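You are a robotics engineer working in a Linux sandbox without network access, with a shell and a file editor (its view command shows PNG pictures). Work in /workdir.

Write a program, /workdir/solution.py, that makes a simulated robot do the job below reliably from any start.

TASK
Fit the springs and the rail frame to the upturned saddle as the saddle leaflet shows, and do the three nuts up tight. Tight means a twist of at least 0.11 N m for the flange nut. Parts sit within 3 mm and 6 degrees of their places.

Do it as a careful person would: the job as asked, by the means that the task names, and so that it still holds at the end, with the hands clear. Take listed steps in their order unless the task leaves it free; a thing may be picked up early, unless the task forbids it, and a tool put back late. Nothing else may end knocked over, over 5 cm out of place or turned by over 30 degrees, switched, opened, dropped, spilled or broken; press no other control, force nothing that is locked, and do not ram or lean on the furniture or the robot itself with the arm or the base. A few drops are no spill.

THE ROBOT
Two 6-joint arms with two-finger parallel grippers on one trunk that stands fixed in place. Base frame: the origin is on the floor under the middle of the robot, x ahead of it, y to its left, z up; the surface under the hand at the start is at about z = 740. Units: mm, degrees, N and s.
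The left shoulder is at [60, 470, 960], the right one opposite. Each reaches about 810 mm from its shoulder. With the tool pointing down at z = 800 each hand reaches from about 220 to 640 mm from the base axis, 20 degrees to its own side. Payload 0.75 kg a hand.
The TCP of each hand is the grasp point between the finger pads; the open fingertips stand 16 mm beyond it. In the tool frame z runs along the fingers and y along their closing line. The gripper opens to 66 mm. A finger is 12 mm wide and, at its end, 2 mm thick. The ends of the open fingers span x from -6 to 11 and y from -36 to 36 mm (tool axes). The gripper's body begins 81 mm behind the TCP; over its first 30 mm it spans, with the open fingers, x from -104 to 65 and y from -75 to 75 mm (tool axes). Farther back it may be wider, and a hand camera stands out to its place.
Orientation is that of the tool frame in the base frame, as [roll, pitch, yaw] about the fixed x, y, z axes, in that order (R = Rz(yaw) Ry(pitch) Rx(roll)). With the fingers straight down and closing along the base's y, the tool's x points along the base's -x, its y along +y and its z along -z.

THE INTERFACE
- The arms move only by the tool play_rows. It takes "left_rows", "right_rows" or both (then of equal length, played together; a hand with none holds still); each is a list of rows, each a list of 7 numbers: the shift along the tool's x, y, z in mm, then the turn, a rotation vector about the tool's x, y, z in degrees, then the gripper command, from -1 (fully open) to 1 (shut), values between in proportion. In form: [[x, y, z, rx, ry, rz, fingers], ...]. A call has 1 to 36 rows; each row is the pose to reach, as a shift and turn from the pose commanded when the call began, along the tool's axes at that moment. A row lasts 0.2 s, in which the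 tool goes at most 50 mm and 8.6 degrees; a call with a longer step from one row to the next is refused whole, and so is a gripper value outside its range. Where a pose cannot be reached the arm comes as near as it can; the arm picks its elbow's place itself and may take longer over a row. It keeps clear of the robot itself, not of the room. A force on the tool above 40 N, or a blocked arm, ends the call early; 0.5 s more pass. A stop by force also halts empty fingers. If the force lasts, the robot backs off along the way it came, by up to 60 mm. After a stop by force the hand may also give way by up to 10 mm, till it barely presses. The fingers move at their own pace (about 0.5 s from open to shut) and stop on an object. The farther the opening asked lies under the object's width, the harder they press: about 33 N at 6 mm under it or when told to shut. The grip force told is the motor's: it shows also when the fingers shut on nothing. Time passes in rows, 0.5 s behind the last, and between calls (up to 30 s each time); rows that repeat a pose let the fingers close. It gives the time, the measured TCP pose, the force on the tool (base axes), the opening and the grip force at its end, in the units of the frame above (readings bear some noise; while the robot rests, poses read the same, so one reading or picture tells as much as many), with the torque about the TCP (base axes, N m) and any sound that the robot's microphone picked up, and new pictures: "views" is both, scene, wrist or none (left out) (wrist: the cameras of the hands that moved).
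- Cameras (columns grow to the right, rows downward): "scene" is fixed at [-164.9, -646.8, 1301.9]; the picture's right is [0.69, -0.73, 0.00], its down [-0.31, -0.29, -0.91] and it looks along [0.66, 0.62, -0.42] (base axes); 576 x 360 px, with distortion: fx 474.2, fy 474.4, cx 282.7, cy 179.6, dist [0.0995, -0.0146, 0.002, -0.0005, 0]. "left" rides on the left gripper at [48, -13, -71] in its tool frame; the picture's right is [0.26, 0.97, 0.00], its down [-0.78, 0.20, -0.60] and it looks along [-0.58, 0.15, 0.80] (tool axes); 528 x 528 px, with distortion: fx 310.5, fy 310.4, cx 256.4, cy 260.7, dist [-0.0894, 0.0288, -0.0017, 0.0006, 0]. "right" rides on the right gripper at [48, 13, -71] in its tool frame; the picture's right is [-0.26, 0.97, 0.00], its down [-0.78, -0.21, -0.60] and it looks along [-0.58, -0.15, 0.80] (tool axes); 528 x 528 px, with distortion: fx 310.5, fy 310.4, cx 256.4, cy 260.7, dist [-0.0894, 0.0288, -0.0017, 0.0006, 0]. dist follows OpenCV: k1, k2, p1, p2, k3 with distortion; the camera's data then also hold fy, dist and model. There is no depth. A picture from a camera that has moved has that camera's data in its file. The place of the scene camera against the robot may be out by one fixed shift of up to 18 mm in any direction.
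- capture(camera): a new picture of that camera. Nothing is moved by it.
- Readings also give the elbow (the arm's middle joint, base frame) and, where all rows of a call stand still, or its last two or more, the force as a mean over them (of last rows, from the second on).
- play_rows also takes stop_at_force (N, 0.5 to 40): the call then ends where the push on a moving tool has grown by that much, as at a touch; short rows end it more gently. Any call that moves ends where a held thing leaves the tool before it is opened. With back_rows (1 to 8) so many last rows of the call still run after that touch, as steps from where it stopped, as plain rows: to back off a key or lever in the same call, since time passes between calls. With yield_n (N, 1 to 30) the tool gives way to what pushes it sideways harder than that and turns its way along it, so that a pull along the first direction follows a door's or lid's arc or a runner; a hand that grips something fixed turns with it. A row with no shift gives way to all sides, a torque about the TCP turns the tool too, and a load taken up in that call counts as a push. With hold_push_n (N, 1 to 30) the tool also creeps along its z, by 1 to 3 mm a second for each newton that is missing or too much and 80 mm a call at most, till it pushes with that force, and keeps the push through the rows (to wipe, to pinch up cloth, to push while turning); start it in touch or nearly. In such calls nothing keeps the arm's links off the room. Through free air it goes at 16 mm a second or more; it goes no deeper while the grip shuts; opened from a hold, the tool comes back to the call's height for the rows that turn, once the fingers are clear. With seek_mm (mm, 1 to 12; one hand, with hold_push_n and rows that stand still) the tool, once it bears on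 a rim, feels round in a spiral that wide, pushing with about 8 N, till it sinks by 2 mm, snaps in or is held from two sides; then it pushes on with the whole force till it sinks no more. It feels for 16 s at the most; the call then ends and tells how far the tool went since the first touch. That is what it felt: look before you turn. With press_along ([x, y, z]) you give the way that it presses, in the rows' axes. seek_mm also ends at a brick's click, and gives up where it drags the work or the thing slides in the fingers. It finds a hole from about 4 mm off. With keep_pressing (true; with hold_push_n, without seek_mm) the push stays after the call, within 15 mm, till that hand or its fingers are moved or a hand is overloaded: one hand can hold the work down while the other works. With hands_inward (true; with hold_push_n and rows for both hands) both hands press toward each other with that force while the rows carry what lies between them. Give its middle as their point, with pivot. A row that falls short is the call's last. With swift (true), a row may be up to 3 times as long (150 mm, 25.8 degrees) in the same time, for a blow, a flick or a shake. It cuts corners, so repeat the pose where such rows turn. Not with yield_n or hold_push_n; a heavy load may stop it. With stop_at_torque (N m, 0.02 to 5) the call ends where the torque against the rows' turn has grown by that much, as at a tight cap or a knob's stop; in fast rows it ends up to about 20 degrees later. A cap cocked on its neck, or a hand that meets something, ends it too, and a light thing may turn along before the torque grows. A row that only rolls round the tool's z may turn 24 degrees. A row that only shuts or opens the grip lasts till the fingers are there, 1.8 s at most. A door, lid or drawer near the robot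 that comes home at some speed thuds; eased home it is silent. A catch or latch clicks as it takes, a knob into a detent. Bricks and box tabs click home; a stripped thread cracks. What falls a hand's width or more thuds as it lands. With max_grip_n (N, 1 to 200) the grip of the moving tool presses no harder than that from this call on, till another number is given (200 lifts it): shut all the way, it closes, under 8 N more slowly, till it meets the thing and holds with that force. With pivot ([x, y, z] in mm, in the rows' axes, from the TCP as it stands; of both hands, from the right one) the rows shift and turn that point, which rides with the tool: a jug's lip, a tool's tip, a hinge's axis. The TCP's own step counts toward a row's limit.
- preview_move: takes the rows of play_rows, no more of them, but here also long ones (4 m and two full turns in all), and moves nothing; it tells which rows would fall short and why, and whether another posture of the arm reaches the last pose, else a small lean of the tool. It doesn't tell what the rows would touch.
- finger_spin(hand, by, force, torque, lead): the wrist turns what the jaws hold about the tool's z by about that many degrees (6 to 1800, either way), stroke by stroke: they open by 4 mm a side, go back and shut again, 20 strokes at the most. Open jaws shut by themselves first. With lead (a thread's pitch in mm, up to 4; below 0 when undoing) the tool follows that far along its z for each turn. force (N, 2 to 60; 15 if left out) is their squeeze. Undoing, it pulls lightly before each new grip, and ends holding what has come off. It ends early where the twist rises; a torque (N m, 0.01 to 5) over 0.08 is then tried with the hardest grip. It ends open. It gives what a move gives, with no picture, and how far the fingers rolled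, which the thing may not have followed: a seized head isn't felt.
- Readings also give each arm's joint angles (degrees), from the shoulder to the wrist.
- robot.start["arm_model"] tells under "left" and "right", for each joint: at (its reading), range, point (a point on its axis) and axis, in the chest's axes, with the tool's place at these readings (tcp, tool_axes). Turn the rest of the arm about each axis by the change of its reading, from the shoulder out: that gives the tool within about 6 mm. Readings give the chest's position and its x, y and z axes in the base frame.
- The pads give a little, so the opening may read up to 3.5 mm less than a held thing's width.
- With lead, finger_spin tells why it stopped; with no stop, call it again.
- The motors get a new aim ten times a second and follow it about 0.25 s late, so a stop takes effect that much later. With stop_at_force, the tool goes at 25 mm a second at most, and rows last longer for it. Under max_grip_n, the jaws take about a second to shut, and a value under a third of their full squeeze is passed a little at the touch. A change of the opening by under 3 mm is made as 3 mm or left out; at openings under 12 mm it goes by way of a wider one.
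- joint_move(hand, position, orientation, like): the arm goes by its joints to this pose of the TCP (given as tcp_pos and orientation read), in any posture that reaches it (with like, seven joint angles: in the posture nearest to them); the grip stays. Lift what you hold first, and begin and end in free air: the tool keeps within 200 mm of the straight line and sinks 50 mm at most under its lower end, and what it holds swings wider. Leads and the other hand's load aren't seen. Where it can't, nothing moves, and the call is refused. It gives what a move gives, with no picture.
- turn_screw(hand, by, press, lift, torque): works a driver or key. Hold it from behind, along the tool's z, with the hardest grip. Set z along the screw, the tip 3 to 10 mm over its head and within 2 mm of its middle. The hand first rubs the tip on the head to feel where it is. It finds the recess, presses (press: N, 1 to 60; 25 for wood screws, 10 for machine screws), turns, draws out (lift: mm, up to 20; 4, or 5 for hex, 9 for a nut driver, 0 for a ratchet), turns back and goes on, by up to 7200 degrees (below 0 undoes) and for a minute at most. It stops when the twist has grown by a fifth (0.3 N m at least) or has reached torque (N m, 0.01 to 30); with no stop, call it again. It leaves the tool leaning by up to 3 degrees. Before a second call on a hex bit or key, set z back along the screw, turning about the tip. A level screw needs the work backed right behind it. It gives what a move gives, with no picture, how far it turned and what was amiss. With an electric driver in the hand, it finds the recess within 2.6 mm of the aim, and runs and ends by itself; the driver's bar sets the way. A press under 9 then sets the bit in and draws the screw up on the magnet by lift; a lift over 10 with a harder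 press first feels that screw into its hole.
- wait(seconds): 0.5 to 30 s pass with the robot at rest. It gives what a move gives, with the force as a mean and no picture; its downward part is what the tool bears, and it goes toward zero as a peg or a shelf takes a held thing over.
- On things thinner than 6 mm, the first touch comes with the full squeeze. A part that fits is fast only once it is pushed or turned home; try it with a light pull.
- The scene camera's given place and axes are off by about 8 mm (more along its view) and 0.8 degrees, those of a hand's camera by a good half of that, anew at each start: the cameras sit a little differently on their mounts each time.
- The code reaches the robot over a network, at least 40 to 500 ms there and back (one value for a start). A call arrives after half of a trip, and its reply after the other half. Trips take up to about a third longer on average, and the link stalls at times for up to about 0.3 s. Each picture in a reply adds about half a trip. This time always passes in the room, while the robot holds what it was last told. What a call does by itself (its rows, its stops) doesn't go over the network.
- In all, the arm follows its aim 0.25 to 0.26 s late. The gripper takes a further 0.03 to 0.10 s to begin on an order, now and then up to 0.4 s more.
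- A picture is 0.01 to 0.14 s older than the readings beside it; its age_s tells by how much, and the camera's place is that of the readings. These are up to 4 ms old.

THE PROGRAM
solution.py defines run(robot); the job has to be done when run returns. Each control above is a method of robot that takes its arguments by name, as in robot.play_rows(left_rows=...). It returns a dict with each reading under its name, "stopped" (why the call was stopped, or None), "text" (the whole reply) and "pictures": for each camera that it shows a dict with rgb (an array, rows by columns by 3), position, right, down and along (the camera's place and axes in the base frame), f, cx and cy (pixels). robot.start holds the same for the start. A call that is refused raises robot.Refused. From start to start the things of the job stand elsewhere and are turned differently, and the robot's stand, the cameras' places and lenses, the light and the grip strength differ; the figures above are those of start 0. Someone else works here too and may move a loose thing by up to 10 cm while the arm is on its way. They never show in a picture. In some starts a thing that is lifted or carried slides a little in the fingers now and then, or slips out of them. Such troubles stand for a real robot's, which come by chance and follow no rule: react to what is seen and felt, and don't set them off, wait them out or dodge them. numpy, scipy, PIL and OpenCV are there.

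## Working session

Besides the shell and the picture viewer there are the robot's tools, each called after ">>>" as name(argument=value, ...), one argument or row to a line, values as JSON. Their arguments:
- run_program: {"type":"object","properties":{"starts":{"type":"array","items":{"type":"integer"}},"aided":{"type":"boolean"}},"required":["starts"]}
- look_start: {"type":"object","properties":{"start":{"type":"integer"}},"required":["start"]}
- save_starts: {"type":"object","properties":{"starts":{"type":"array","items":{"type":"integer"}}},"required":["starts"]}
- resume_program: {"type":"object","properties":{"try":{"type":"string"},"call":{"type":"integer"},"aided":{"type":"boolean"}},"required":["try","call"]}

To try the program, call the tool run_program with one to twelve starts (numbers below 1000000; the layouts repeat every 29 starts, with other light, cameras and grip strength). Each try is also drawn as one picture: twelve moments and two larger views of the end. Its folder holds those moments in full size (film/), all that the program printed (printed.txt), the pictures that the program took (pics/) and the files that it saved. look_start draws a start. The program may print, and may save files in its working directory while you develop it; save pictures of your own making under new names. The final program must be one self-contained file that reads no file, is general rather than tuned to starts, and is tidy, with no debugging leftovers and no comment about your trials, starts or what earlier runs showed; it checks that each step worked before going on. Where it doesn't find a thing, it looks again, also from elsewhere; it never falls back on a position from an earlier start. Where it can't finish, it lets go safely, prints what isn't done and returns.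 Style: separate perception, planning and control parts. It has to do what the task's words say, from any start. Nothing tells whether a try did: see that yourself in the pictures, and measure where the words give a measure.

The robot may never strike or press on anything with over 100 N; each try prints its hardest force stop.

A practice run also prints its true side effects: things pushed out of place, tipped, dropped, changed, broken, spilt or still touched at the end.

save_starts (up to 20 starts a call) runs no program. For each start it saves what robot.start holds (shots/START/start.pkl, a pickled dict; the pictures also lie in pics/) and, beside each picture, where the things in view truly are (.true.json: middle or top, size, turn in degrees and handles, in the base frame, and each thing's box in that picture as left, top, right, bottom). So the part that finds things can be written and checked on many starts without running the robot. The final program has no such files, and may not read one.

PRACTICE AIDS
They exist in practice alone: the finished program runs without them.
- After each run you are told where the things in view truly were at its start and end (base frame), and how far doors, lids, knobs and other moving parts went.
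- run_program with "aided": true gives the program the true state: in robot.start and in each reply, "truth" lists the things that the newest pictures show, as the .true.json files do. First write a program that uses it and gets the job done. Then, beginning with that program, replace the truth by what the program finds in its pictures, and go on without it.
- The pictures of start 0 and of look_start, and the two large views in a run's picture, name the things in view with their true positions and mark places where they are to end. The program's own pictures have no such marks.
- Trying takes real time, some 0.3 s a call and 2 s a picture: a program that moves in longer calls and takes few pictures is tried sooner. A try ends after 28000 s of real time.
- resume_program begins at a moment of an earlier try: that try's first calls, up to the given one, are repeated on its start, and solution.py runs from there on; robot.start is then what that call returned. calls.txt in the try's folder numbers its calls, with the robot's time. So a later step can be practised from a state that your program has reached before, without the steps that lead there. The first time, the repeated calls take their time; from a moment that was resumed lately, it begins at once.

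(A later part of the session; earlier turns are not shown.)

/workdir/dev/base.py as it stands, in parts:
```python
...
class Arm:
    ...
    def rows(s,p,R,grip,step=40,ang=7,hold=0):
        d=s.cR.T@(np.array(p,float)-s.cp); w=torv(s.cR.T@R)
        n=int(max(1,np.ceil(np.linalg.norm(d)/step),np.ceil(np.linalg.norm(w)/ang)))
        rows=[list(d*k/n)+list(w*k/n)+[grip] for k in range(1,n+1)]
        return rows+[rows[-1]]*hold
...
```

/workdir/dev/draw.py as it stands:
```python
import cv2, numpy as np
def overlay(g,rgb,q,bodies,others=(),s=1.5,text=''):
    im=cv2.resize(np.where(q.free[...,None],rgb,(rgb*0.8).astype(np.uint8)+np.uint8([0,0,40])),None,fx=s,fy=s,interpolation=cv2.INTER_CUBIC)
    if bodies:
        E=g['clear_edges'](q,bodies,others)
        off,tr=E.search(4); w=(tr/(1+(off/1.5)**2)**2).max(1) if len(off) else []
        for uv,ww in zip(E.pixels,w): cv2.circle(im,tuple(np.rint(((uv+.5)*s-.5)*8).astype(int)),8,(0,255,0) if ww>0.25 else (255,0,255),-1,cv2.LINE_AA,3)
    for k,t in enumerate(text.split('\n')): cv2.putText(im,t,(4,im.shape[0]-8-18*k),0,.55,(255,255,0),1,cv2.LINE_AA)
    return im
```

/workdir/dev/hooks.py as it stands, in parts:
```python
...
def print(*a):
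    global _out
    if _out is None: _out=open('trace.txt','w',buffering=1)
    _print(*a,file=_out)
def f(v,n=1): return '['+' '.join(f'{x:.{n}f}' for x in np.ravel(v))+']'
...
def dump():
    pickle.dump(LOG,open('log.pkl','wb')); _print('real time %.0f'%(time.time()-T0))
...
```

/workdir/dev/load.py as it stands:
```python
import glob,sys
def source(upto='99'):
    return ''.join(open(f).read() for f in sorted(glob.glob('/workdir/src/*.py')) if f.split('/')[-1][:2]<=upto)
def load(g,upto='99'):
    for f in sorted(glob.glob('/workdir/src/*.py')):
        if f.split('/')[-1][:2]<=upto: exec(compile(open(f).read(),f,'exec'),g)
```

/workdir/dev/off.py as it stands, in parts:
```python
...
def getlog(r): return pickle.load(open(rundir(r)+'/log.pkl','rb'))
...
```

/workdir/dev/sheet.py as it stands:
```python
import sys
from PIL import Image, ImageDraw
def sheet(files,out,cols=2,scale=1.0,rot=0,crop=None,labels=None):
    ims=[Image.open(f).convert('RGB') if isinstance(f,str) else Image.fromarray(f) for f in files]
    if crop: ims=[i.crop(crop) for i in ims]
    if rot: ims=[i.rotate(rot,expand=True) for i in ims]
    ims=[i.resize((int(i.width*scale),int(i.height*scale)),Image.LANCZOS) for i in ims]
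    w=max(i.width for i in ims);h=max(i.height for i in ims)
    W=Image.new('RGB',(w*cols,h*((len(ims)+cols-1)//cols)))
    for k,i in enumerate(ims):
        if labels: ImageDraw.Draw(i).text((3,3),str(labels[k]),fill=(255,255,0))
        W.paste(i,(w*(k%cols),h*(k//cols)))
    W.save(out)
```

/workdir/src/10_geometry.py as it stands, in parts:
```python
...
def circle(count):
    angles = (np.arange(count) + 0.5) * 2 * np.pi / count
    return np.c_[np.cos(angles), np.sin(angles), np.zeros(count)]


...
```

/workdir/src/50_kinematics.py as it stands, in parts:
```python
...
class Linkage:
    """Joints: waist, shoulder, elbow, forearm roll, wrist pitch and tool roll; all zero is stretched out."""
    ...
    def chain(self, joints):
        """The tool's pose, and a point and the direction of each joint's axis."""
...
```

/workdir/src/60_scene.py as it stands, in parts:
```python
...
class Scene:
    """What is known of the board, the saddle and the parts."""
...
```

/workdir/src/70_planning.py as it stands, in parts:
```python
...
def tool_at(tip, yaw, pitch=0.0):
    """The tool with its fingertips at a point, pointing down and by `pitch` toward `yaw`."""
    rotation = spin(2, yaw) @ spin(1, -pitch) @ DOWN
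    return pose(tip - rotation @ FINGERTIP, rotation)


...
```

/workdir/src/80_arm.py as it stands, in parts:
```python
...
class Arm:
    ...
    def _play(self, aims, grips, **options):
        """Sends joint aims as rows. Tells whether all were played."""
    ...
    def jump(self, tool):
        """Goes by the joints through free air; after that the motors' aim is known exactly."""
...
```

```bash
cd /workdir && cat > dev/t_fric.py <<'E'
import sys; sys.path.insert(0,'/workdir/dev')
from off import *
import matplotlib; 
E
python3 -c "import matplotlib; print(matplotlib.__version__)"; cat > dev/t_fric.py <<'E'
import sys; sys.path.insert(0,'/workdir/dev')
from off import *
for r,k in (('011_start9',9),('011_start0',0),('008_start0',0),('007_start3',3),('007_start7',7)):
    st=pickle.load(open(f'/workdir/shots/{k}/start.pkl','rb'))
    for side in ('left','right'):
        L=Linkage(st,side); rows=[]
        for e in getlog(r):
            if e['kind']!='play' or e['side']!=side: continue
            if not e['ok'] or set(e['opt'])-{'views'}: break
            T,P,A=L.chain(e['joints']); F=np.array(e['F']); M=np.array(e['T'])
            tau=np.cross(A,T[:3,3]-P)@F/1000+A@M
            rows.append(np.r_[e['aims'][-1]-e['joints'],tau,e['joints']])
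        R=np.array(rows)
        if len(R)<8: continue
        print(r,side,len(R))
        for j in range(6):
            q=np.radians(R[:,12:]); X=np.c_[R[:,6+j],np.ones(len(R))]
            if j==1: X=np.c_[X,np.cos(q[:,1]),np.cos(q[:,1]+q[:,2])]
            if j==2: X=np.c_[X,np.cos(q[:,1]+q[:,2])]
            c,*_=np.linalg.lstsq(X,R[:,j],rcond=None)
            print('  j',j,'lag sd %.3f'%R[:,j].std(),'tau sd %.2f'%R[:,6+j].std(),'coef',f(c,3),'res %.3f'%(X@c-R[:,j]).std())
E
python3 dev/t_fric.py
```

```text
011_start9 left 55
  j 0 lag sd 0.242 tau sd 0.39 coef [-0.221 0.080] res 0.226
  j 1 lag sd 0.397 tau sd 1.30 coef [-0.079 -0.227 -1.271 -0.087] res 0.281
  j 2 lag sd 0.314 tau sd 2.01 coef [-0.024 0.015 -0.442] res 0.308
  j 3 lag sd 0.231 tau sd 0.14 coef [-0.347 -0.106] res 0.226
  j 4 lag sd 0.230 tau sd 1.28 coef [-0.047 -0.158] res 0.222
  j 5 lag sd 0.281 tau sd 0.05 coef [-1.038 0.130] res 0.276
011_start9 right 27
  j 0 lag sd 0.083 tau sd 0.31 coef [0.054 -0.001] res 0.082
  j 1 lag sd 0.460 tau sd 1.48 coef [-0.066 4.003 -1.022 -4.446] res 0.338
  j 2 lag sd 0.295 tau sd 2.09 coef [-0.039 -0.456 -0.020] res 0.284
  j 3 lag sd 0.125 tau sd 0.09 coef [-0.523 0.047] res 0.115
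  j 4 lag sd 0.224 tau sd 1.44 coef [-0.063 -0.101] res 0.205
  j 5 lag sd 0.155 tau sd 0.02 coef [0.496 -0.055] res 0.154
011_start0 left 17
  j 0 lag sd 0.129 tau sd 0.27 coef [-0.216 -0.021] res 0.115
  j 1 lag sd 0.318 tau sd 0.73 coef [0.092 -0.469 -0.974 0.098] res 0.164
  j 2 lag sd 0.211 tau sd 1.51 coef [-0.059 -0.413 0.061] res 0.193
  j 3 lag sd 0.199 tau sd 0.13 coef [-0.038 0.032] res 0.199
  j 4 lag sd 0.225 tau sd 0.97 coef [-0.024 -0.105] res 0.224
  j 5 lag sd 0.230 tau sd 0.05 coef [-1.975 -0.054] res 0.208
008_start0 left 20
  j 0 lag sd 0.071 tau sd 0.47 coef [-0.008 -0.004] res 0.071
  j 1 lag sd 0.499 tau sd 0.68 coef [0.193 0.543 -1.348 -0.808] res 0.305
  j 2 lag sd 0.262 tau sd 2.06 coef [-0.115 -0.974 0.589] res 0.133
  j 3 lag sd 0.172 tau sd 0.19 coef [0.104 -0.030] res 0.170
  j 4 lag sd 0.149 tau sd 1.40 coef [0.030 -0.025] res 0.143
  j 5 lag sd 0.181 tau sd 0.03 coef [1.294 0.051] res 0.176Traceback (most recent call last):
  File "<string>", line 1, in <module>
    import matplotlib; print(matplotlib.__version__)
    ^^^^^^^^^^^^^^^^^
ModuleNotFoundError: No module named 'matplotlib'
```

```bash
cd /workdir && cp solution.py old/sol_011.py && cat > solution.py <<'E'
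import sys; sys.path.insert(0,'/workdir/dev')
import load; load.load(globals(),'89')
import pickle
def run(robot):
    scene=Scene(); A=Arm(robot,'left',scene); out=[]
    rng=np.random.default_rng(1)
    def go(aims,tag):
        A._play(aims,-1.0); out.append(dict(tag=tag,aims=np.array(aims),q=A.joints,raw=A.reply['left_joint angles'],F=A.reply['left_force'],t=A.reply['time']))
    for p,(tip,yaw,pitch) in enumerate([((450,60,900),-45,15),((380,300,880),-30,0)]):
        A.jump(tool_at(np.array(tip,float),yaw,pitch)); a0=A.aim.copy()
        go([a0],(p,'s'))
        for d in np.r_[np.arange(0,2.01,.2),np.arange(2,-2.01,-.1),np.arange(-2,0.01,.1)]:
            go([a0+d*np.array([1,-1,1,1,1,1])*np.array([.5,1,1,1,1,1])],(p,'ramp'))
        for k in range(40):
            b=a0+rng.uniform(-1.5,1.5,6); n=rng.choice([1,3,6])
            go([A.aim+(b-A.aim)*(i+1)/n for i in range(n)],(p,'rand'))
            if k%4==0: go([b]*10,(p,'wait'))
    pickle.dump(out,open('fr.pkl','wb'))
E
```

```text
(no output)
```

>>> run_program(
  starts=[0,9],
)

```text
start 0: the program ran to its end; ended at 271 s after 250 calls; force stops 0; side effects: none; picture: runs/012_start0/film.png
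truly, at the start (base frame, mm): spring cup middle [385.0, 200.0, 761.0], turned -90.0 degrees; spring cup middle [385.0, 340.0, 757.0], turned -90.0 degrees; large coil spring middle [301.0, 238.0, 770.0], turned 24.0 degrees; spring cup middle [460.0, 200.0, 761.0], turned -90.0 degrees; spring cup middle [460.0, 340.0, 757.0], turned -90.0 degrees; large coil spring middle [596.0, 147.0, 779.0], turned -131.0 degrees; small nose spring middle [609.0, -37.0, 769.0], turned -138.0 degrees; rail frame middle [400.0, -257.0, 764.0], turned 131.0 degrees; cross brace middle [550.0, 295.0, 760.0], turned -90.0 degrees; flange nut middle [555.0, -167.0, 762.0], turned -90.0 degrees; flange nut middle [555.0, -229.0, 762.0], turned -90.0 degrees; flange nut middle [555.0, -291.0, 762.0], turned -90.0 degrees; saddle top middle [455.0, 15.0, 805.0], turned -90.0 degrees; saddle board middle [480.0, 10.0, 764.0], turned -90.0 degrees
truly, at the end (base frame, mm): spring cup middle [385.0, 200.0, 761.0], turned -90.0 degrees; spring cup middle [385.0, 340.0, 757.0], turned -90.0 degrees; large coil spring middle [301.0, 238.0, 770.0], turned 24.0 degrees; spring cup middle [460.0, 200.0, 761.0], turned -90.0 degrees; spring cup middle [460.0, 340.0, 757.0], turned -90.0 degrees; large coil spring middle [596.0, 147.0, 779.0], turned -131.0 degrees; small nose spring middle [609.0, -37.0, 769.0], turned -138.0 degrees; rail frame middle [400.0, -257.0, 764.0], turned 131.0 degrees; cross brace middle [550.0, 295.0, 760.0], turned -90.0 degrees; flange nut middle [555.0, -167.0, 762.0], turned -90.0 degrees; flange nut middle [555.0, -229.0, 762.0], turned -90.0 degrees; flange nut middle [555.0, -291.0, 762.0], turned -90.0 degrees; saddle top middle [455.0, 15.0, 805.0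], turned -90.0 degrees; saddle board middle [480.0, 10.0, 764.0], turned -90.0 degrees; folded orange t-shirt middle [775.0, 292.0, 771.0], turned -89.0 degrees; folded orange t-shirt middle [780.0, 298.0, 750.0], turned -91.0 degrees

start 9: the program ran to its end; ended at 283 s after 250 calls; force stops 0; side effects: none; picture: runs/012_start9/film.png
truly, at the start (base frame, mm): spring cup middle [385.0, 100.0, 761.0], turned -90.0 degrees; spring cup middle [385.0, 240.0, 757.0], turned -90.0 degrees; large coil spring middle [304.0, -136.0, 770.0], turned 164.0 degrees; spring cup middle [460.0, 100.0, 761.0], turned -90.0 degrees; spring cup middle [460.0, 240.0, 757.0], turned -90.0 degrees; large coil spring middle [309.0, 207.0, 770.0], turned 24.0 degrees; small nose spring middle [308.0, 37.0, 760.0], turned 124.0 degrees; rail frame middle [440.0, -341.0, 782.0], turned -90.0 degrees; cross brace middle [550.0, 195.0, 760.0], turned -90.0 degrees; flange nut middle [555.0, -267.0, 762.0], turned -90.0 degrees; flange nut middle [555.0, -329.0, 762.0], turned -90.0 degrees; flange nut middle [555.0, -391.0, 762.0], turned -90.0 degrees; saddle top middle [455.0, -85.0, 805.0], turned -90.0 degrees; saddle board middle [480.0, -90.0, 764.0], turned -90.0 degrees
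truly, at the end (base frame, mm): spring cup middle [385.0, 100.0, 761.0], turned -90.0 degrees; spring cup middle [385.0, 240.0, 757.0], turned -90.0 degrees; large coil spring middle [304.0, -136.0, 770.0], turned 164.0 degrees; spring cup middle [460.0, 100.0, 761.0], turned -90.0 degrees; spring cup middle [460.0, 240.0, 757.0], turned -90.0 degrees; large coil spring middle [309.0, 207.0, 770.0], turned 24.0 degrees; small nose spring middle [308.0, 37.0, 760.0], turned 124.0 degrees; rail frame middle [440.0, -341.0, 782.0], turned -90.0 degrees; cross brace middle [550.0, 195.0, 760.0], turned -90.0 degrees; flange nut middle [555.0, -267.0, 762.0], turned -90.0 degrees; flange nut middle [555.0, -329.0, 762.0], turned -90.0 degrees; flange nut middle [555.0, -391.0, 762.0], turned -90.0 degrees; saddle top middle [455.0, -85.0, 805.0], turned -90.0 degrees; saddle board middle [480.0, -90.0, 764.0], turned -90.0 degrees; folded orange t-shirt middle [775.0, 192.0, 771.0], turned -89.0 degrees; folded orange t-shirt middle [780.0, 198.0, 750.0], turned -91.0 degrees
```

```bash
cd /workdir && cat > dev/plot.py <<'E'
import cv2,numpy as np
def plot(series,size=(330,260),title='',lim=None):
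    im=np.full((size[1],size[0],3),255,np.uint8)
    P=np.concatenate([np.c_[x,y] for x,y,*_ in series]); lo,hi=(P.min(0),P.max(0)) if lim is None else map(np.array,lim); d=hi-lo+1e-9
    M=lambda x,y:np.c_[25+(np.array(x)-lo[0])/d[0]*(size[0]-35),size[1]-20-(np.array(y)-lo[1])/d[1]*(size[1]-40)].astype(int)
    z=M([0],[0])[0]; cv2.line(im,(0,z[1]),(size[0],z[1]),(200,200,200)); cv2.line(im,(z[0],0),(z[0],size[1]),(200,200,200))
    for k,(x,y,*o) in enumerate(series):
        c=[(200,0,0),(0,0,220),(0,150,0),(0,140,200),(150,0,150)][k%5]; p=M(x,y)
        if not o: cv2.polylines(im,[p],False,c,1,cv2.LINE_AA)
        for a in p: cv2.circle(im,tuple(map(int,a)),2,c,-1)
    cv2.putText(im,f'{title} x {lo[0]:.2f}..{hi[0]:.2f} y {lo[1]:.2f}..{hi[1]:.2f}',(3,12),0,.38,(0,0,0),1,cv2.LINE_AA); return im
def grid(ims,cols,path='/workdir/tmp/a.png'):
    while len(ims)%cols: ims.append(np.full_like(ims[0],255))
    cv2.imwrite(path,np.vstack([np.hstack(ims[i:i+cols]) for i in range(0,len(ims),cols)]))
E
cat > dev/t_fric2.py <<'E'
import sys; sys.path.insert(0,'/workdir/dev')
import pickle,numpy as np; from plot import *
ims=[]
for r in ('012_start0','012_start9'):
    O=pickle.load(open(f'/workdir/runs/{r}/fr.pkl','rb'))
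    for j in range(6):
        S=[]
        for p in (0,1):
            R=[o for o in O if o['tag']==(p,'ramp')]; a=np.array([o['aims'][-1][j] for o in R]); q=np.array([o['q'][j] for o in R])
            S.append((a-a[0],a-q))
        ims.append(plot(S,title=f'{r[4:]} j{j} lag'))
grid(ims,4)
E
python3 dev/t_fric2.py
```

```text
(no output)
```

View /workdir/tmp/a.png

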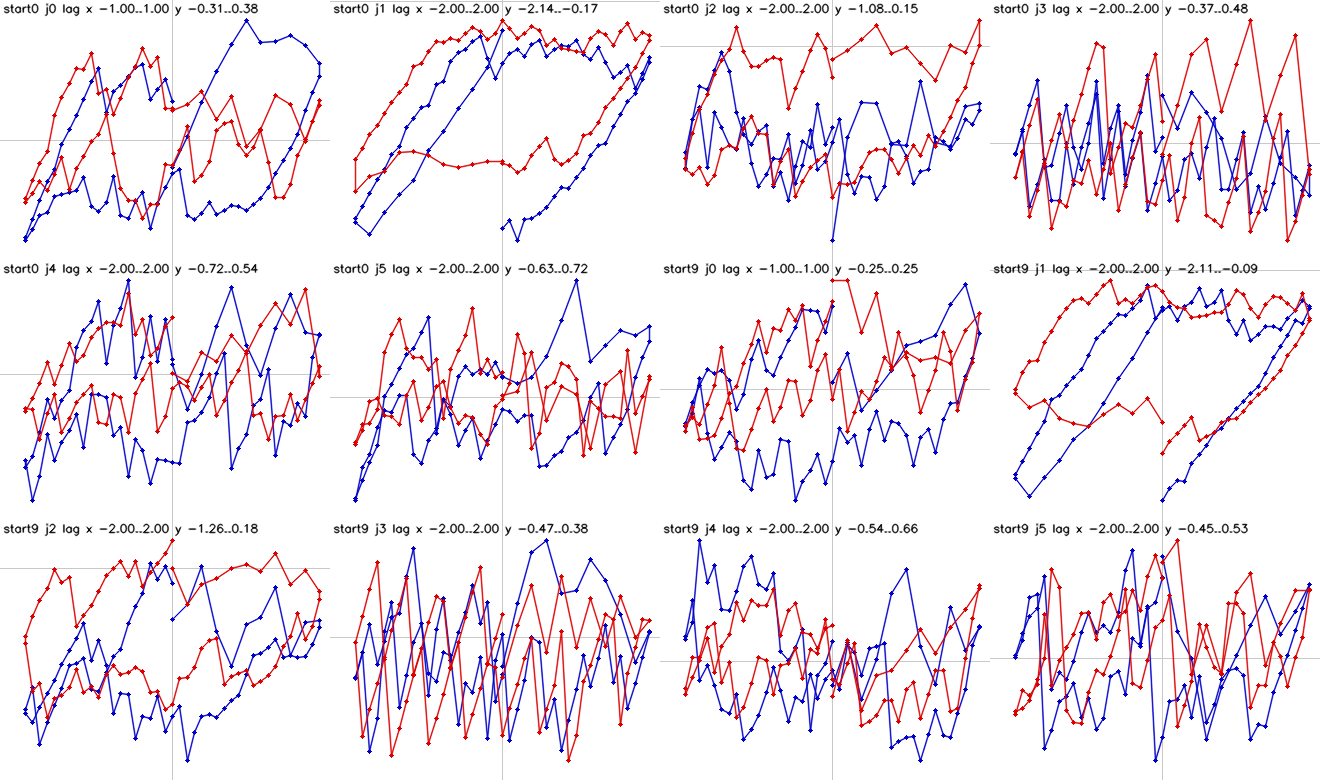

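```bash
cd /workdir && cat > dev/t_fric3.py <<'E'
import sys; sys.path.insert(0,'/workdir/dev')
import pickle,numpy as np; from hooks import f
O=pickle.load(open(f'/workdir/runs/012_start0/fr.pkl','rb'))
R=[o for o in O if o['tag']==(1,'ramp')]
for a,b in list(zip(R,R[1:]))[8:58]: print(f(b['aims'][-1]-a['aims'][-1],2),'dq',f(b['q']-a['q'],2),'lag',f(b['aims'][-1]-b['q'],2),f(b['F'],0))
R=[o for o in O if o['tag'] in((1,'rand'),(1,'wait'))]
for a,b in list(zip(R,R[1:]))[:32]: print(b['tag'][1],len(b['aims']),f(b['aims'][-1]-a['aims'][-1],2),'dq',f(b['q']-a['q'],2),'lag',f(b['aims'][-1]-b['q'],2))
E
python3 dev/t_fric3.py
```

```text
[0.10 -0.20 0.20 0.20 0.20 0.20] dq [0.22 -0.15 0.24 0.04 -0.00 0.69] lag [-0.00 -1.57 -0.03 0.42 0.49 -0.33] [8 -4 -3]
[0.10 -0.20 0.20 0.20 0.20 0.20] dq [-0.03 -0.06 0.02 0.74 0.70 -0.27] lag [0.13 -1.70 0.15 -0.12 -0.01 0.13] [7 -3 -4]
[0.00 0.00 0.00 0.00 0.00 0.00] dq [0.02 -0.28 0.15 -0.02 -0.06 0.02] lag [0.11 -1.42 0.00 -0.10 0.05 0.11] [8 -4 -2]
[-0.05 0.10 -0.10 -0.10 -0.10 -0.10] dq [0.00 0.00 0.00 0.00 0.00 0.00] lag [0.06 -1.32 -0.10 -0.20 -0.05 0.01] [8 -5 -2]
[-0.05 0.10 -0.10 -0.10 -0.10 -0.10] dq [0.01 -0.02 0.03 0.00 -0.01 0.01] lag [0.00 -1.20 -0.23 -0.30 -0.14 -0.10] [5 -2 -2]
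[-0.05 0.10 -0.10 -0.10 -0.10 -0.10] dq [-0.00 0.02 -0.02 -0.03 0.02 -0.49] lag [-0.05 -1.11 -0.30 -0.37 -0.27 0.29] [5 -2 -1]
[-0.05 0.10 -0.10 -0.10 -0.10 -0.10] dq [0.04 -0.01 -0.01 -0.59 -0.25 0.31] lag [-0.14 -1.00 -0.39 0.11 -0.12 -0.12] [1 -0 -2]
[-0.05 0.10 -0.10 -0.10 -0.10 -0.10] dq [-0.01 -0.00 -0.02 -0.01 0.02 -0.11] lag [-0.18 -0.90 -0.47 0.02 -0.24 -0.12] [-1 1 -2]
[-0.05 0.10 -0.10 -0.10 -0.10 -0.10] dq [-0.05 0.01 -0.02 0.10 -0.10 -0.10] lag [-0.18 -0.81 -0.56 -0.18 -0.24 -0.11] [-2 2 -1]
[-0.05 0.10 -0.10 -0.10 -0.10 -0.10] dq [-0.16 0.03 -0.16 -0.02 0.03 -0.15] lag [-0.07 -0.75 -0.50 -0.27 -0.37 -0.07] [-4 3 -1]
[-0.05 0.10 -0.10 -0.10 -0.10 -0.10] dq [-0.15 -0.06 0.01 -0.03 -0.24 -0.14] lag [0.03 -0.58 -0.61 -0.34 -0.23 -0.02] [-4 2 1]
[-0.05 0.10 -0.10 -0.10 -0.10 -0.10] dq [0.00 0.07 -0.16 -0.47 -0.09 0.23] lag [-0.02 -0.56 -0.55 0.03 -0.24 -0.35] [-7 2 1]
[-0.05 0.10 -0.10 -0.10 -0.10 -0.10] dq [-0.02 -0.01 -0.03 0.06 -0.47 -0.56] lag [-0.05 -0.45 -0.63 -0.13 0.13 0.11] [-1 1 1]
[-0.05 0.10 -0.10 -0.10 -0.10 -0.10] dq [-0.08 0.01 -0.01 -0.01 0.01 -0.18] lag [-0.01 -0.36 -0.71 -0.23 0.02 0.19] [-6 3 -0]
[-0.05 0.10 -0.10 -0.10 -0.10 -0.10] dq [-0.12 0.11 -0.18 -0.01 -0.03 -0.12] lag [0.06 -0.37 -0.63 -0.32 -0.05 0.21] [-6 4 1]
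[-0.05 0.10 -0.10 -0.10 -0.10 -0.10] dq [-0.05 0.06 -0.16 -0.12 0.00 0.01] lag [0.05 -0.34 -0.57 -0.30 -0.15 0.09] [-6 4 0]
[-0.05 0.10 -0.10 -0.10 -0.10 -0.10] dq [-0.03 0.12 -0.10 -0.12 -0.01 -0.07] lag [0.03 -0.35 -0.58 -0.28 -0.24 0.06] [-6 2 -0]
[-0.05 0.10 -0.10 -0.10 -0.10 -0.10] dq [0.05 0.04 -0.08 -0.48 -0.33 0.18] lag [-0.07 -0.29 -0.59 0.10 -0.00 -0.22] [-2 1 2]
[-0.05 0.10 -0.10 -0.10 -0.10 -0.10] dq [-0.01 0.04 -0.01 -0.00 -0.03 -0.01] lag [-0.11 -0.23 -0.68 0.00 -0.07 -0.31] [-6 2 1]
[-0.05 0.10 -0.10 -0.10 -0.10 -0.10] dq [-0.03 0.14 -0.02 0.11 -0.02 -0.68] lag [-0.13 -0.27 -0.76 -0.21 -0.15 0.27] [-6 4 2]
[-0.05 0.10 -0.10 -0.10 -0.10 -0.10] dq [-0.22 0.17 -0.08 -0.01 -0.18 -0.22] lag [0.04 -0.34 -0.77 -0.30 -0.07 0.39] [-5 4 1]
[-0.05 0.10 -0.10 -0.10 -0.10 -0.10] dq [0.02 0.04 -0.11 -0.35 -0.12 0.20] lag [-0.03 -0.29 -0.76 -0.05 -0.05 0.09] [-6 3 1]
[-0.05 0.10 -0.10 -0.10 -0.10 -0.10] dq [-0.00 -0.02 -0.02 -0.00 -0.06 -0.00] lag [-0.08 -0.17 -0.84 -0.14 -0.08 -0.01] [-7 2 -0]
[-0.05 0.10 -0.10 -0.10 -0.10 -0.10] dq [-0.06 0.18 -0.34 -0.00 0.06 -0.05] lag [-0.07 -0.24 -0.61 -0.24 -0.25 -0.05] [-7 4 0]
[-0.05 0.10 -0.10 -0.10 -0.10 -0.10] dq [0.07 0.19 -0.07 -0.11 -0.02 0.13] lag [-0.20 -0.33 -0.64 -0.23 -0.33 -0.28] [-7 4 1]
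[-0.05 0.10 -0.10 -0.10 -0.10 -0.10] dq [-0.05 0.06 -0.06 -0.37 -0.49 -0.16] lag [-0.20 -0.29 -0.68 0.04 0.06 -0.22] [-4 2 2]
[-0.05 0.10 -0.10 -0.10 -0.10 -0.10] dq [-0.01 0.03 -0.02 -0.00 -0.01 -0.21] lag [-0.24 -0.22 -0.76 -0.05 -0.03 -0.12] [-4 3 1]
[-0.05 0.10 -0.10 -0.10 -0.10 -0.10] dq [-0.11 0.14 -0.02 0.00 -0.02 -0.11] lag [-0.19 -0.26 -0.84 -0.16 -0.11 -0.11] [-6 4 1]
[-0.05 0.10 -0.10 -0.10 -0.10 -0.10] dq [-0.05 0.24 -0.36 0.00 0.12 -0.05] lag [-0.19 -0.40 -0.57 -0.26 -0.34 -0.16] [-6 4 0]
[-0.05 0.10 -0.10 -0.10 -0.10 -0.10] dq [-0.09 0.04 -0.03 -0.36 -0.30 -0.20] lag [-0.15 -0.34 -0.64 0.00 -0.13 -0.06] [-5 3 1]
[-0.05 0.10 -0.10 -0.10 -0.10 -0.10] dq [-0.16 0.18 0.03 0.00 -0.11 -0.26] lag [-0.04 -0.42 -0.77 -0.10 -0.12 0.10] [-6 4 2]
[-0.05 0.10 -0.10 -0.10 -0.10 -0.10] dq [-0.17 0.11 -0.38 -0.00 0.07 -0.07] lag [0.08 -0.43 -0.49 -0.20 -0.29 0.07] [-7 4 0]
[-0.05 0.10 -0.10 -0.10 -0.10 -0.10] dq [0.01 0.12 -0.11 -0.23 -0.11 0.03] lag [0.02 -0.45 -0.48 -0.06 -0.28 -0.06] [-7 3 0]
[-0.05 0.10 -0.10 -0.10 -0.10 -0.10] dq [-0.03 0.11 -0.19 -0.01 -0.31 -0.02] lag [-0.00 -0.46 -0.39 -0.16 -0.06 -0.14] [0 0 1]
[-0.05 0.10 -0.10 -0.10 -0.10 -0.10] dq [-0.00 -0.02 -0.04 -0.11 -0.05 -0.34] lag [-0.05 -0.34 -0.46 -0.14 -0.11 0.10] [-4 3 2]
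[-0.05 0.10 -0.10 -0.10 -0.10 -0.10] dq [-0.01 0.04 0.01 -0.00 -0.05 -0.01] lag [-0.09 -0.27 -0.57 -0.24 -0.16 0.01] [-4 4 1]
[-0.05 0.10 -0.10 -0.10 -0.10 -0.10] dq [0.02 0.13 -0.11 -0.12 -0.01 0.08] lag [-0.15 -0.30 -0.56 -0.23 -0.25 -0.16] [-6 4 1]
[-0.05 0.10 -0.10 -0.10 -0.10 -0.10] dq [-0.15 0.19 -0.08 0.00 -0.02 -0.15] lag [-0.05 -0.39 -0.58 -0.33 -0.34 -0.11] [-7 4 2]
[-0.05 0.10 -0.10 -0.10 -0.10 -0.10] dq [0.00 -0.03 0.05 -0.35 -0.32 -0.11] lag [-0.11 -0.27 -0.72 -0.08 -0.11 -0.11] [-6 3 0]
[-0.05 0.10 -0.10 -0.10 -0.10 -0.10] dq [-0.00 0.03 -0.05 0.00 0.01 -0.20] lag [-0.16 -0.20 -0.77 -0.18 -0.22 -0.00] [-6 3 1]
[-0.05 0.10 -0.10 -0.10 -0.10 -0.10] dq [-0.08 0.24 -0.20 0.00 0.05 -0.08] lag [-0.13 -0.34 -0.67 -0.28 -0.38 -0.02] [-6 4 1]
[-0.05 0.10 -0.10 -0.10 -0.10 -0.10] dq [-0.01 0.03 -0.06 -0.35 -0.27 0.08] lag [-0.17 -0.28 -0.72 -0.03 -0.20 -0.20] [-5 4 1]
[-0.05 0.10 -0.10 -0.10 -0.10 -0.10] dq [-0.02 0.13 -0.13 -0.00 -0.11 -0.02] lag [-0.19 -0.31 -0.69 -0.13 -0.19 -0.28] [-7 4 0]
[0.00 0.00 0.00 0.00 0.00 0.00] dq [-0.01 0.04 -0.06 0.00 0.02 -0.01] lag [-0.18 -0.35 -0.63 -0.13 -0.21 -0.27] [-6 3 1]
[0.05 -0.10 0.10 0.10 0.10 0.10] dq [-0.01 0.01 -0.04 0.00 0.03 -0.01] lag [-0.12 -0.47 -0.48 -0.03 -0.14 -0.16] [-4 3 1]
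[0.05 -0.10 0.10 0.10 0.10 0.10] dq [-0.00 0.02 -0.03 -0.00 0.01 0.10] lag [-0.07 -0.59 -0.35 0.07 -0.06 -0.16] [0 -0 1]
[0.05 -0.10 0.10 0.10 0.10 0.10] dq [0.01 0.00 0.02 -0.00 -0.02 0.01] lag [-0.03 -0.69 -0.27 0.17 0.07 -0.07] [2 -0 1]
[0.05 -0.10 0.10 0.10 0.10 0.10] dq [-0.06 -0.01 -0.01 0.36 0.22 -0.25] lag [0.08 -0.78 -0.16 -0.09 -0.06 0.28] [-0 0 -1]
[0.05 -0.10 0.10 0.10 0.10 0.10] dq [-0.01 -0.01 0.02 0.00 -0.01 -0.01] lag [0.13 -0.87 -0.08 0.01 0.05 0.39] [2 -1 -1]
[0.05 -0.10 0.10 0.10 0.10 0.10] dq [0.01 -0.01 0.04 -0.00 -0.03 0.01] lag [0.18 -0.95 -0.02 0.11 0.18 0.48] [5 -2 0]
wait 10 [0.00 0.00 0.00 0.00 0.00 0.00] dq [0.03 -0.00 -0.04 -0.12 0.04 -0.01] lag [0.02 -0.33 -0.65 -0.18 0.26 -0.00]
rand 1 [1.50 -0.39 0.06 0.33 -1.32 0.83] dq [1.17 0.02 -0.03 0.23 -0.79 0.47] lag [0.35 -0.75 -0.56 -0.07 -0.27 0.36]
rand 1 [-0.27 -1.00 -0.77 2.38 0.71 -0.67] dq [0.01 -0.25 -0.54 2.08 0.25 -0.34] lag [0.07 -1.50 -0.79 0.23 0.18 0.03]
rand 1 [-1.23 -0.98 1.65 -0.93 -1.77 2.07] dq [-1.18 -1.05 1.03 -0.40 -1.49 1.40] lag [0.03 -1.43 -0.18 -0.30 -0.10 0.69]
rand 3 [0.96 2.47 0.12 0.23 0.39 -2.35] dq [0.83 1.27 0.12 -0.17 -0.08 -1.28] lag [0.17 -0.23 -0.18 0.10 0.37 -0.37]
wait 10 [0.00 0.00 0.00 0.00 0.00 0.00] dq [0.02 0.09 0.05 0.00 0.06 -0.18] lag [0.15 -0.33 -0.23 0.10 0.31 -0.19]
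rand 1 [0.53 -0.81 0.83 -1.03 1.77 0.12] dq [0.32 -0.02 0.81 -0.55 1.62 0.00] lag [0.36 -1.11 -0.21 -0.38 0.47 -0.07]
rand 6 [-2.39 -1.11 -1.19 0.62 -0.77 1.08] dq [-1.83 -0.65 -0.76 -0.12 -0.29 1.03] lag [-0.20 -1.56 -0.65 0.36 -0.01 -0.02]
rand 3 [2.40 0.54 0.86 -1.50 -0.34 0.41] dq [1.95 0.01 0.27 -0.94 -0.44 0.33] lag [0.25 -1.03 -0.05 -0.20 0.09 0.06]
rand 1 [-1.04 -0.62 -1.31 2.67 0.79 0.07] dq [-0.54 -0.21 -0.66 2.10 0.71 0.09] lag [-0.24 -1.44 -0.70 0.37 0.17 0.04]
wait 10 [0.00 0.00 0.00 -0.00 0.00 0.00] dq [0.03 -0.12 -0.03 -0.01 0.05 0.03] lag [-0.27 -1.32 -0.68 0.37 0.12 0.00]
rand 1 [-1.70 -0.12 -0.78 0.11 -1.94 -0.66] dq [-1.99 0.01 -0.76 0.36 -1.57 -0.50] lag [0.01 -1.45 -0.71 0.12 -0.25 -0.15]
rand 6 [0.02 1.29 -0.27 -2.75 0.23 -0.28] dq [0.04 0.02 -0.15 -2.30 -0.31 -0.56] lag [-0.01 -0.18 -0.83 -0.32 0.29 0.12]
rand 3 [2.24 -1.12 0.71 2.27 2.00 -0.43] dq [2.01 -0.01 -0.02 1.66 2.00 -0.25] lag [0.22 -1.29 -0.10 0.28 0.29 -0.07]
rand 1 [0.00 1.69 -0.32 -0.59 -1.65 0.35] dq [-0.03 0.66 0.05 -0.01 -1.41 -0.25] lag [0.26 -0.26 -0.47 -0.30 0.06 0.53]
wait 10 [0.00 0.00 0.00 0.00 0.00 0.00] dq [-0.01 0.05 0.02 -0.00 -0.07 0.09] lag [0.27 -0.30 -0.49 -0.30 0.13 0.44]
rand 3 [-0.85 -1.06 1.09 -1.24 1.75 0.10] dq [-0.52 -0.02 0.60 -1.23 1.64 0.40] lag [-0.06 -1.34 -0.00 -0.31 0.23 0.14]
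rand 3 [1.17 0.11 -0.71 -0.12 -0.88 0.30] dq [0.69 -0.03 -0.17 -0.25 -0.50 -0.08] lag [0.43 -1.20 -0.55 -0.18 -0.15 0.52]
rand 3 [-1.24 -1.43 1.59 -0.37 1.03 1.31] dq [-0.74 -1.16 1.01 -0.41 0.68 1.55] lag [-0.07 -1.48 0.02 -0.14 0.20 0.27]
rand 6 [1.28 1.88 -2.02 1.17 -1.16 -0.54] dq [0.93 0.69 -1.13 0.75 -0.69 -0.14] lag [0.27 -0.29 -0.86 0.28 -0.28 -0.13]
wait 10 [0.00 0.00 0.00 0.00 0.00 0.00] dq [0.04 0.02 -0.05 -0.00 -0.07 0.05] lag [0.23 -0.31 -0.81 0.28 -0.21 -0.18]
rand 3 [-0.74 -1.38 0.58 0.30 -0.04 -1.53] dq [-0.33 0.06 -0.15 0.45 -0.23 -1.66] lag [-0.19 -1.75 -0.08 0.13 -0.02 -0.05]
rand 1 [0.87 1.46 1.44 -0.56 1.55 2.07] dq [0.44 0.15 1.30 -0.33 1.17 1.90] lag [0.24 -0.43 0.06 -0.10 0.36 0.12]
rand 6 [-2.31 -0.64 -1.34 0.77 -2.08 -2.14] dq [-1.86 0.04 -0.56 0.56 -1.80 -1.84] lag [-0.21 -1.11 -0.72 0.11 0.08 -0.18]
rand 1 [0.84 0.49 -0.01 1.12 0.47 0.60] dq [0.36 0.02 -0.06 0.82 0.12 0.34] lag [0.27 -0.64 -0.67 0.41 0.42 0.09]
wait 10 [0.00 0.00 0.00 0.00 0.00 0.00] dq [0.01 0.02 -0.05 -0.00 0.03 0.02] lag [0.26 -0.66 -0.62 0.41 0.39 0.07]
rand 6 [-0.03 -1.10 -0.29 -0.12 1.67 1.04] dq [0.04 -0.11 -0.32 0.06 1.91 0.74] lag [0.19 -1.65 -0.59 0.22 0.14 0.37]
rand 1 [-0.56 1.31 -0.21 -1.88 -1.26 -0.74] dq [-0.51 0.07 -0.26 -1.33 -0.77 -0.76] lag [0.14 -0.41 -0.54 -0.32 -0.34 0.40]
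rand 3 [2.09 -1.62 1.19 -0.85 -1.35 -0.57] dq [1.89 -0.58 0.79 -0.85 -1.60 -0.16] lag [0.33 -1.45 -0.14 -0.32 -0.10 -0.01]
rand 3 [0.05 1.67 0.76 0.03 1.77 0.69] dq [0.08 0.39 0.74 -0.18 1.38 0.25] lag [0.30 -0.17 -0.11 -0.11 0.29 0.43]
wait 10 [0.00 0.00 0.00 0.00 0.00 0.00] dq [0.01 0.07 0.02 0.00 0.11 0.00] lag [0.29 -0.25 -0.13 -0.12 0.18 0.42]
rand 3 [-0.85 -1.25 -1.06 0.63 -0.87 0.28] dq [-0.50 -0.22 -0.27 0.45 -0.61 0.29] lag [-0.06 -1.28 -0.92 0.07 -0.08 0.42]
```

```bash
cd /workdir && cat > dev/t_fric4.py <<'E'
import sys; sys.path.insert(0,'/workdir/dev')
from off import *
from plot import *
import os
D=[[] for _ in range(6)]
runs=[r for r in sorted(glob.glob('/workdir/runs/*')) if os.path.exists(r+'/log.pkl') and r.split('/')[-1][:3]>=(sys.argv[1] if len(sys.argv)>1 else '007')]
for ri,r in enumerate(runs):
    if r.split('/')[-1][:3] in ('009','010'): continue
    k=int(r.split('start')[-1]); 
    try: st=pickle.load(open(f'/workdir/shots/{k%29}/start.pkl','rb'))
    except: continue
    log=pickle.load(open(r+'/log.pkl','rb'))
    for side in ('left','right'):
        L=Linkage(st,side); prev=None
        for e in log:
            if e['kind']!='play' or e['side']!=side: continue
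            if not e['ok'] or set(e['opt'])-{'views'} or e['t']>146 and 'start9' in r and '011' in r: break
            a=e['aims']
            if prev is not None and len(a)>=4 and np.allclose(a[-2],a[-3]):
                T,P,A=L.chain(e['joints']); rad=lambda p:(p-P[0])[:2]@np.array([np.cos(np.radians(e['joints'][0])),np.sin(np.radians(e['joints'][0]))])/1000
                for j in range(6):
                    h=np.sign(a[-2,j]-a[-1,j])
                    if h!=0 and (e['joints'][j]-prev[j])*h>0.5: D[j].append((a[-2,j]-e['joints'][j],h,rad(P[2]),rad(P[4]),rad(T[:3,3]),ri*2+(side=='left')))
            prev=e['joints']
ims=[]
for j in range(6):
    R=np.array(D[j]); lag,h,xe,xw,xt,g=R.T
    load={1:(xe*0.45+xw*0.35+xt*0.2),2:(xw-xe)*0.7+0.3*(xt-xe),4:xt-xw}.get(j,xw)
    X=np.c_[np.ones(len(R)),load,h,h*load]
    c=np.linalg.lstsq(X,lag,rcond=None)[0]; res=lag-X@c
    c2=np.linalg.lstsq(X[:,:3],lag,rcond=None)[0]
    print(j,len(R),f(c,3),'res %.3f'%res.std(),'| simple',f(c2,3),'%.3f'%(lag-X[:,:3]@c2).std(),'group means',f([res[g==k].mean() for k in np.unique(g)],2))
    if j in (1,2):
        X=np.c_[np.ones(len(R)),xe,xw,xt,h]; c=np.linalg.lstsq(X,lag,rcond=None)[0]; print('    free',f(c,3),'%.3f'%(lag-X@c).std())
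    ims.append(plot([(load[h>0],lag[h>0],0),(load[h<0],lag[h<0],0)],title=f'j{j}',size=(400,330)))
grid(ims,3)
E
python3 dev/t_fric4.py
```

```text
0 79 [0.094 -0.272 0.278 -0.375] res 0.111 | simple [0.051 -0.170 0.119] 0.118 group means [-0.02 0.07 -0.03 0.04 0.01 -0.01 -0.07 0.01 0.07 -0.00 0.06 0.01 0.02 -0.11]
1 95 [-0.269 -2.424 0.175 1.567] res 0.188 | simple [0.197 -3.514 0.764] 0.215 group means [-0.01 -0.01 0.02 0.11 0.05 -0.16 0.15 0.01 0.06 -0.05 0.01 -0.00 -0.00 -0.01]
    free [-0.521 -4.297 0.046 0.574 0.765] 0.206
2 103 [0.197 -2.018 0.065 0.914] res 0.262 | simple [0.193 -2.011 0.331] 0.263 group means [-0.02 0.04 -0.07 -0.16 -0.08 0.17 -0.16 -0.05 -0.13 0.01 0.02 0.03 -0.01 0.09]
    free [0.235 2.428 -2.011 -0.265 0.344] 0.262
3 40 [0.019 0.016 0.172 -0.166] res 0.163 | simple [0.014 0.021 0.092] 0.163 group means [-0.06 -0.04 -0.04 0.05 -0.08 -0.13 -0.08 0.02 0.05 0.03 -0.04]
4 102 [-0.014 -1.518 0.159 0.760] res 0.216 | simple [-0.016 -1.636 0.168] 0.218 group means [-0.02 -0.01 -0.10 0.11 0.12 -0.07 -0.03 0.02 0.07 -0.03 0.05 -0.06 0.06 -0.07]
5 56 [0.201 -0.447 0.004 0.151] res 0.163 | simple [0.213 -0.480 0.068] 0.164 group means [-0.14 0.10 0.04 0.20 -0.00 -0.11 -0.09 -0.14 0.18 0.03 -0.10 -0.07 0.05 0.04]
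```

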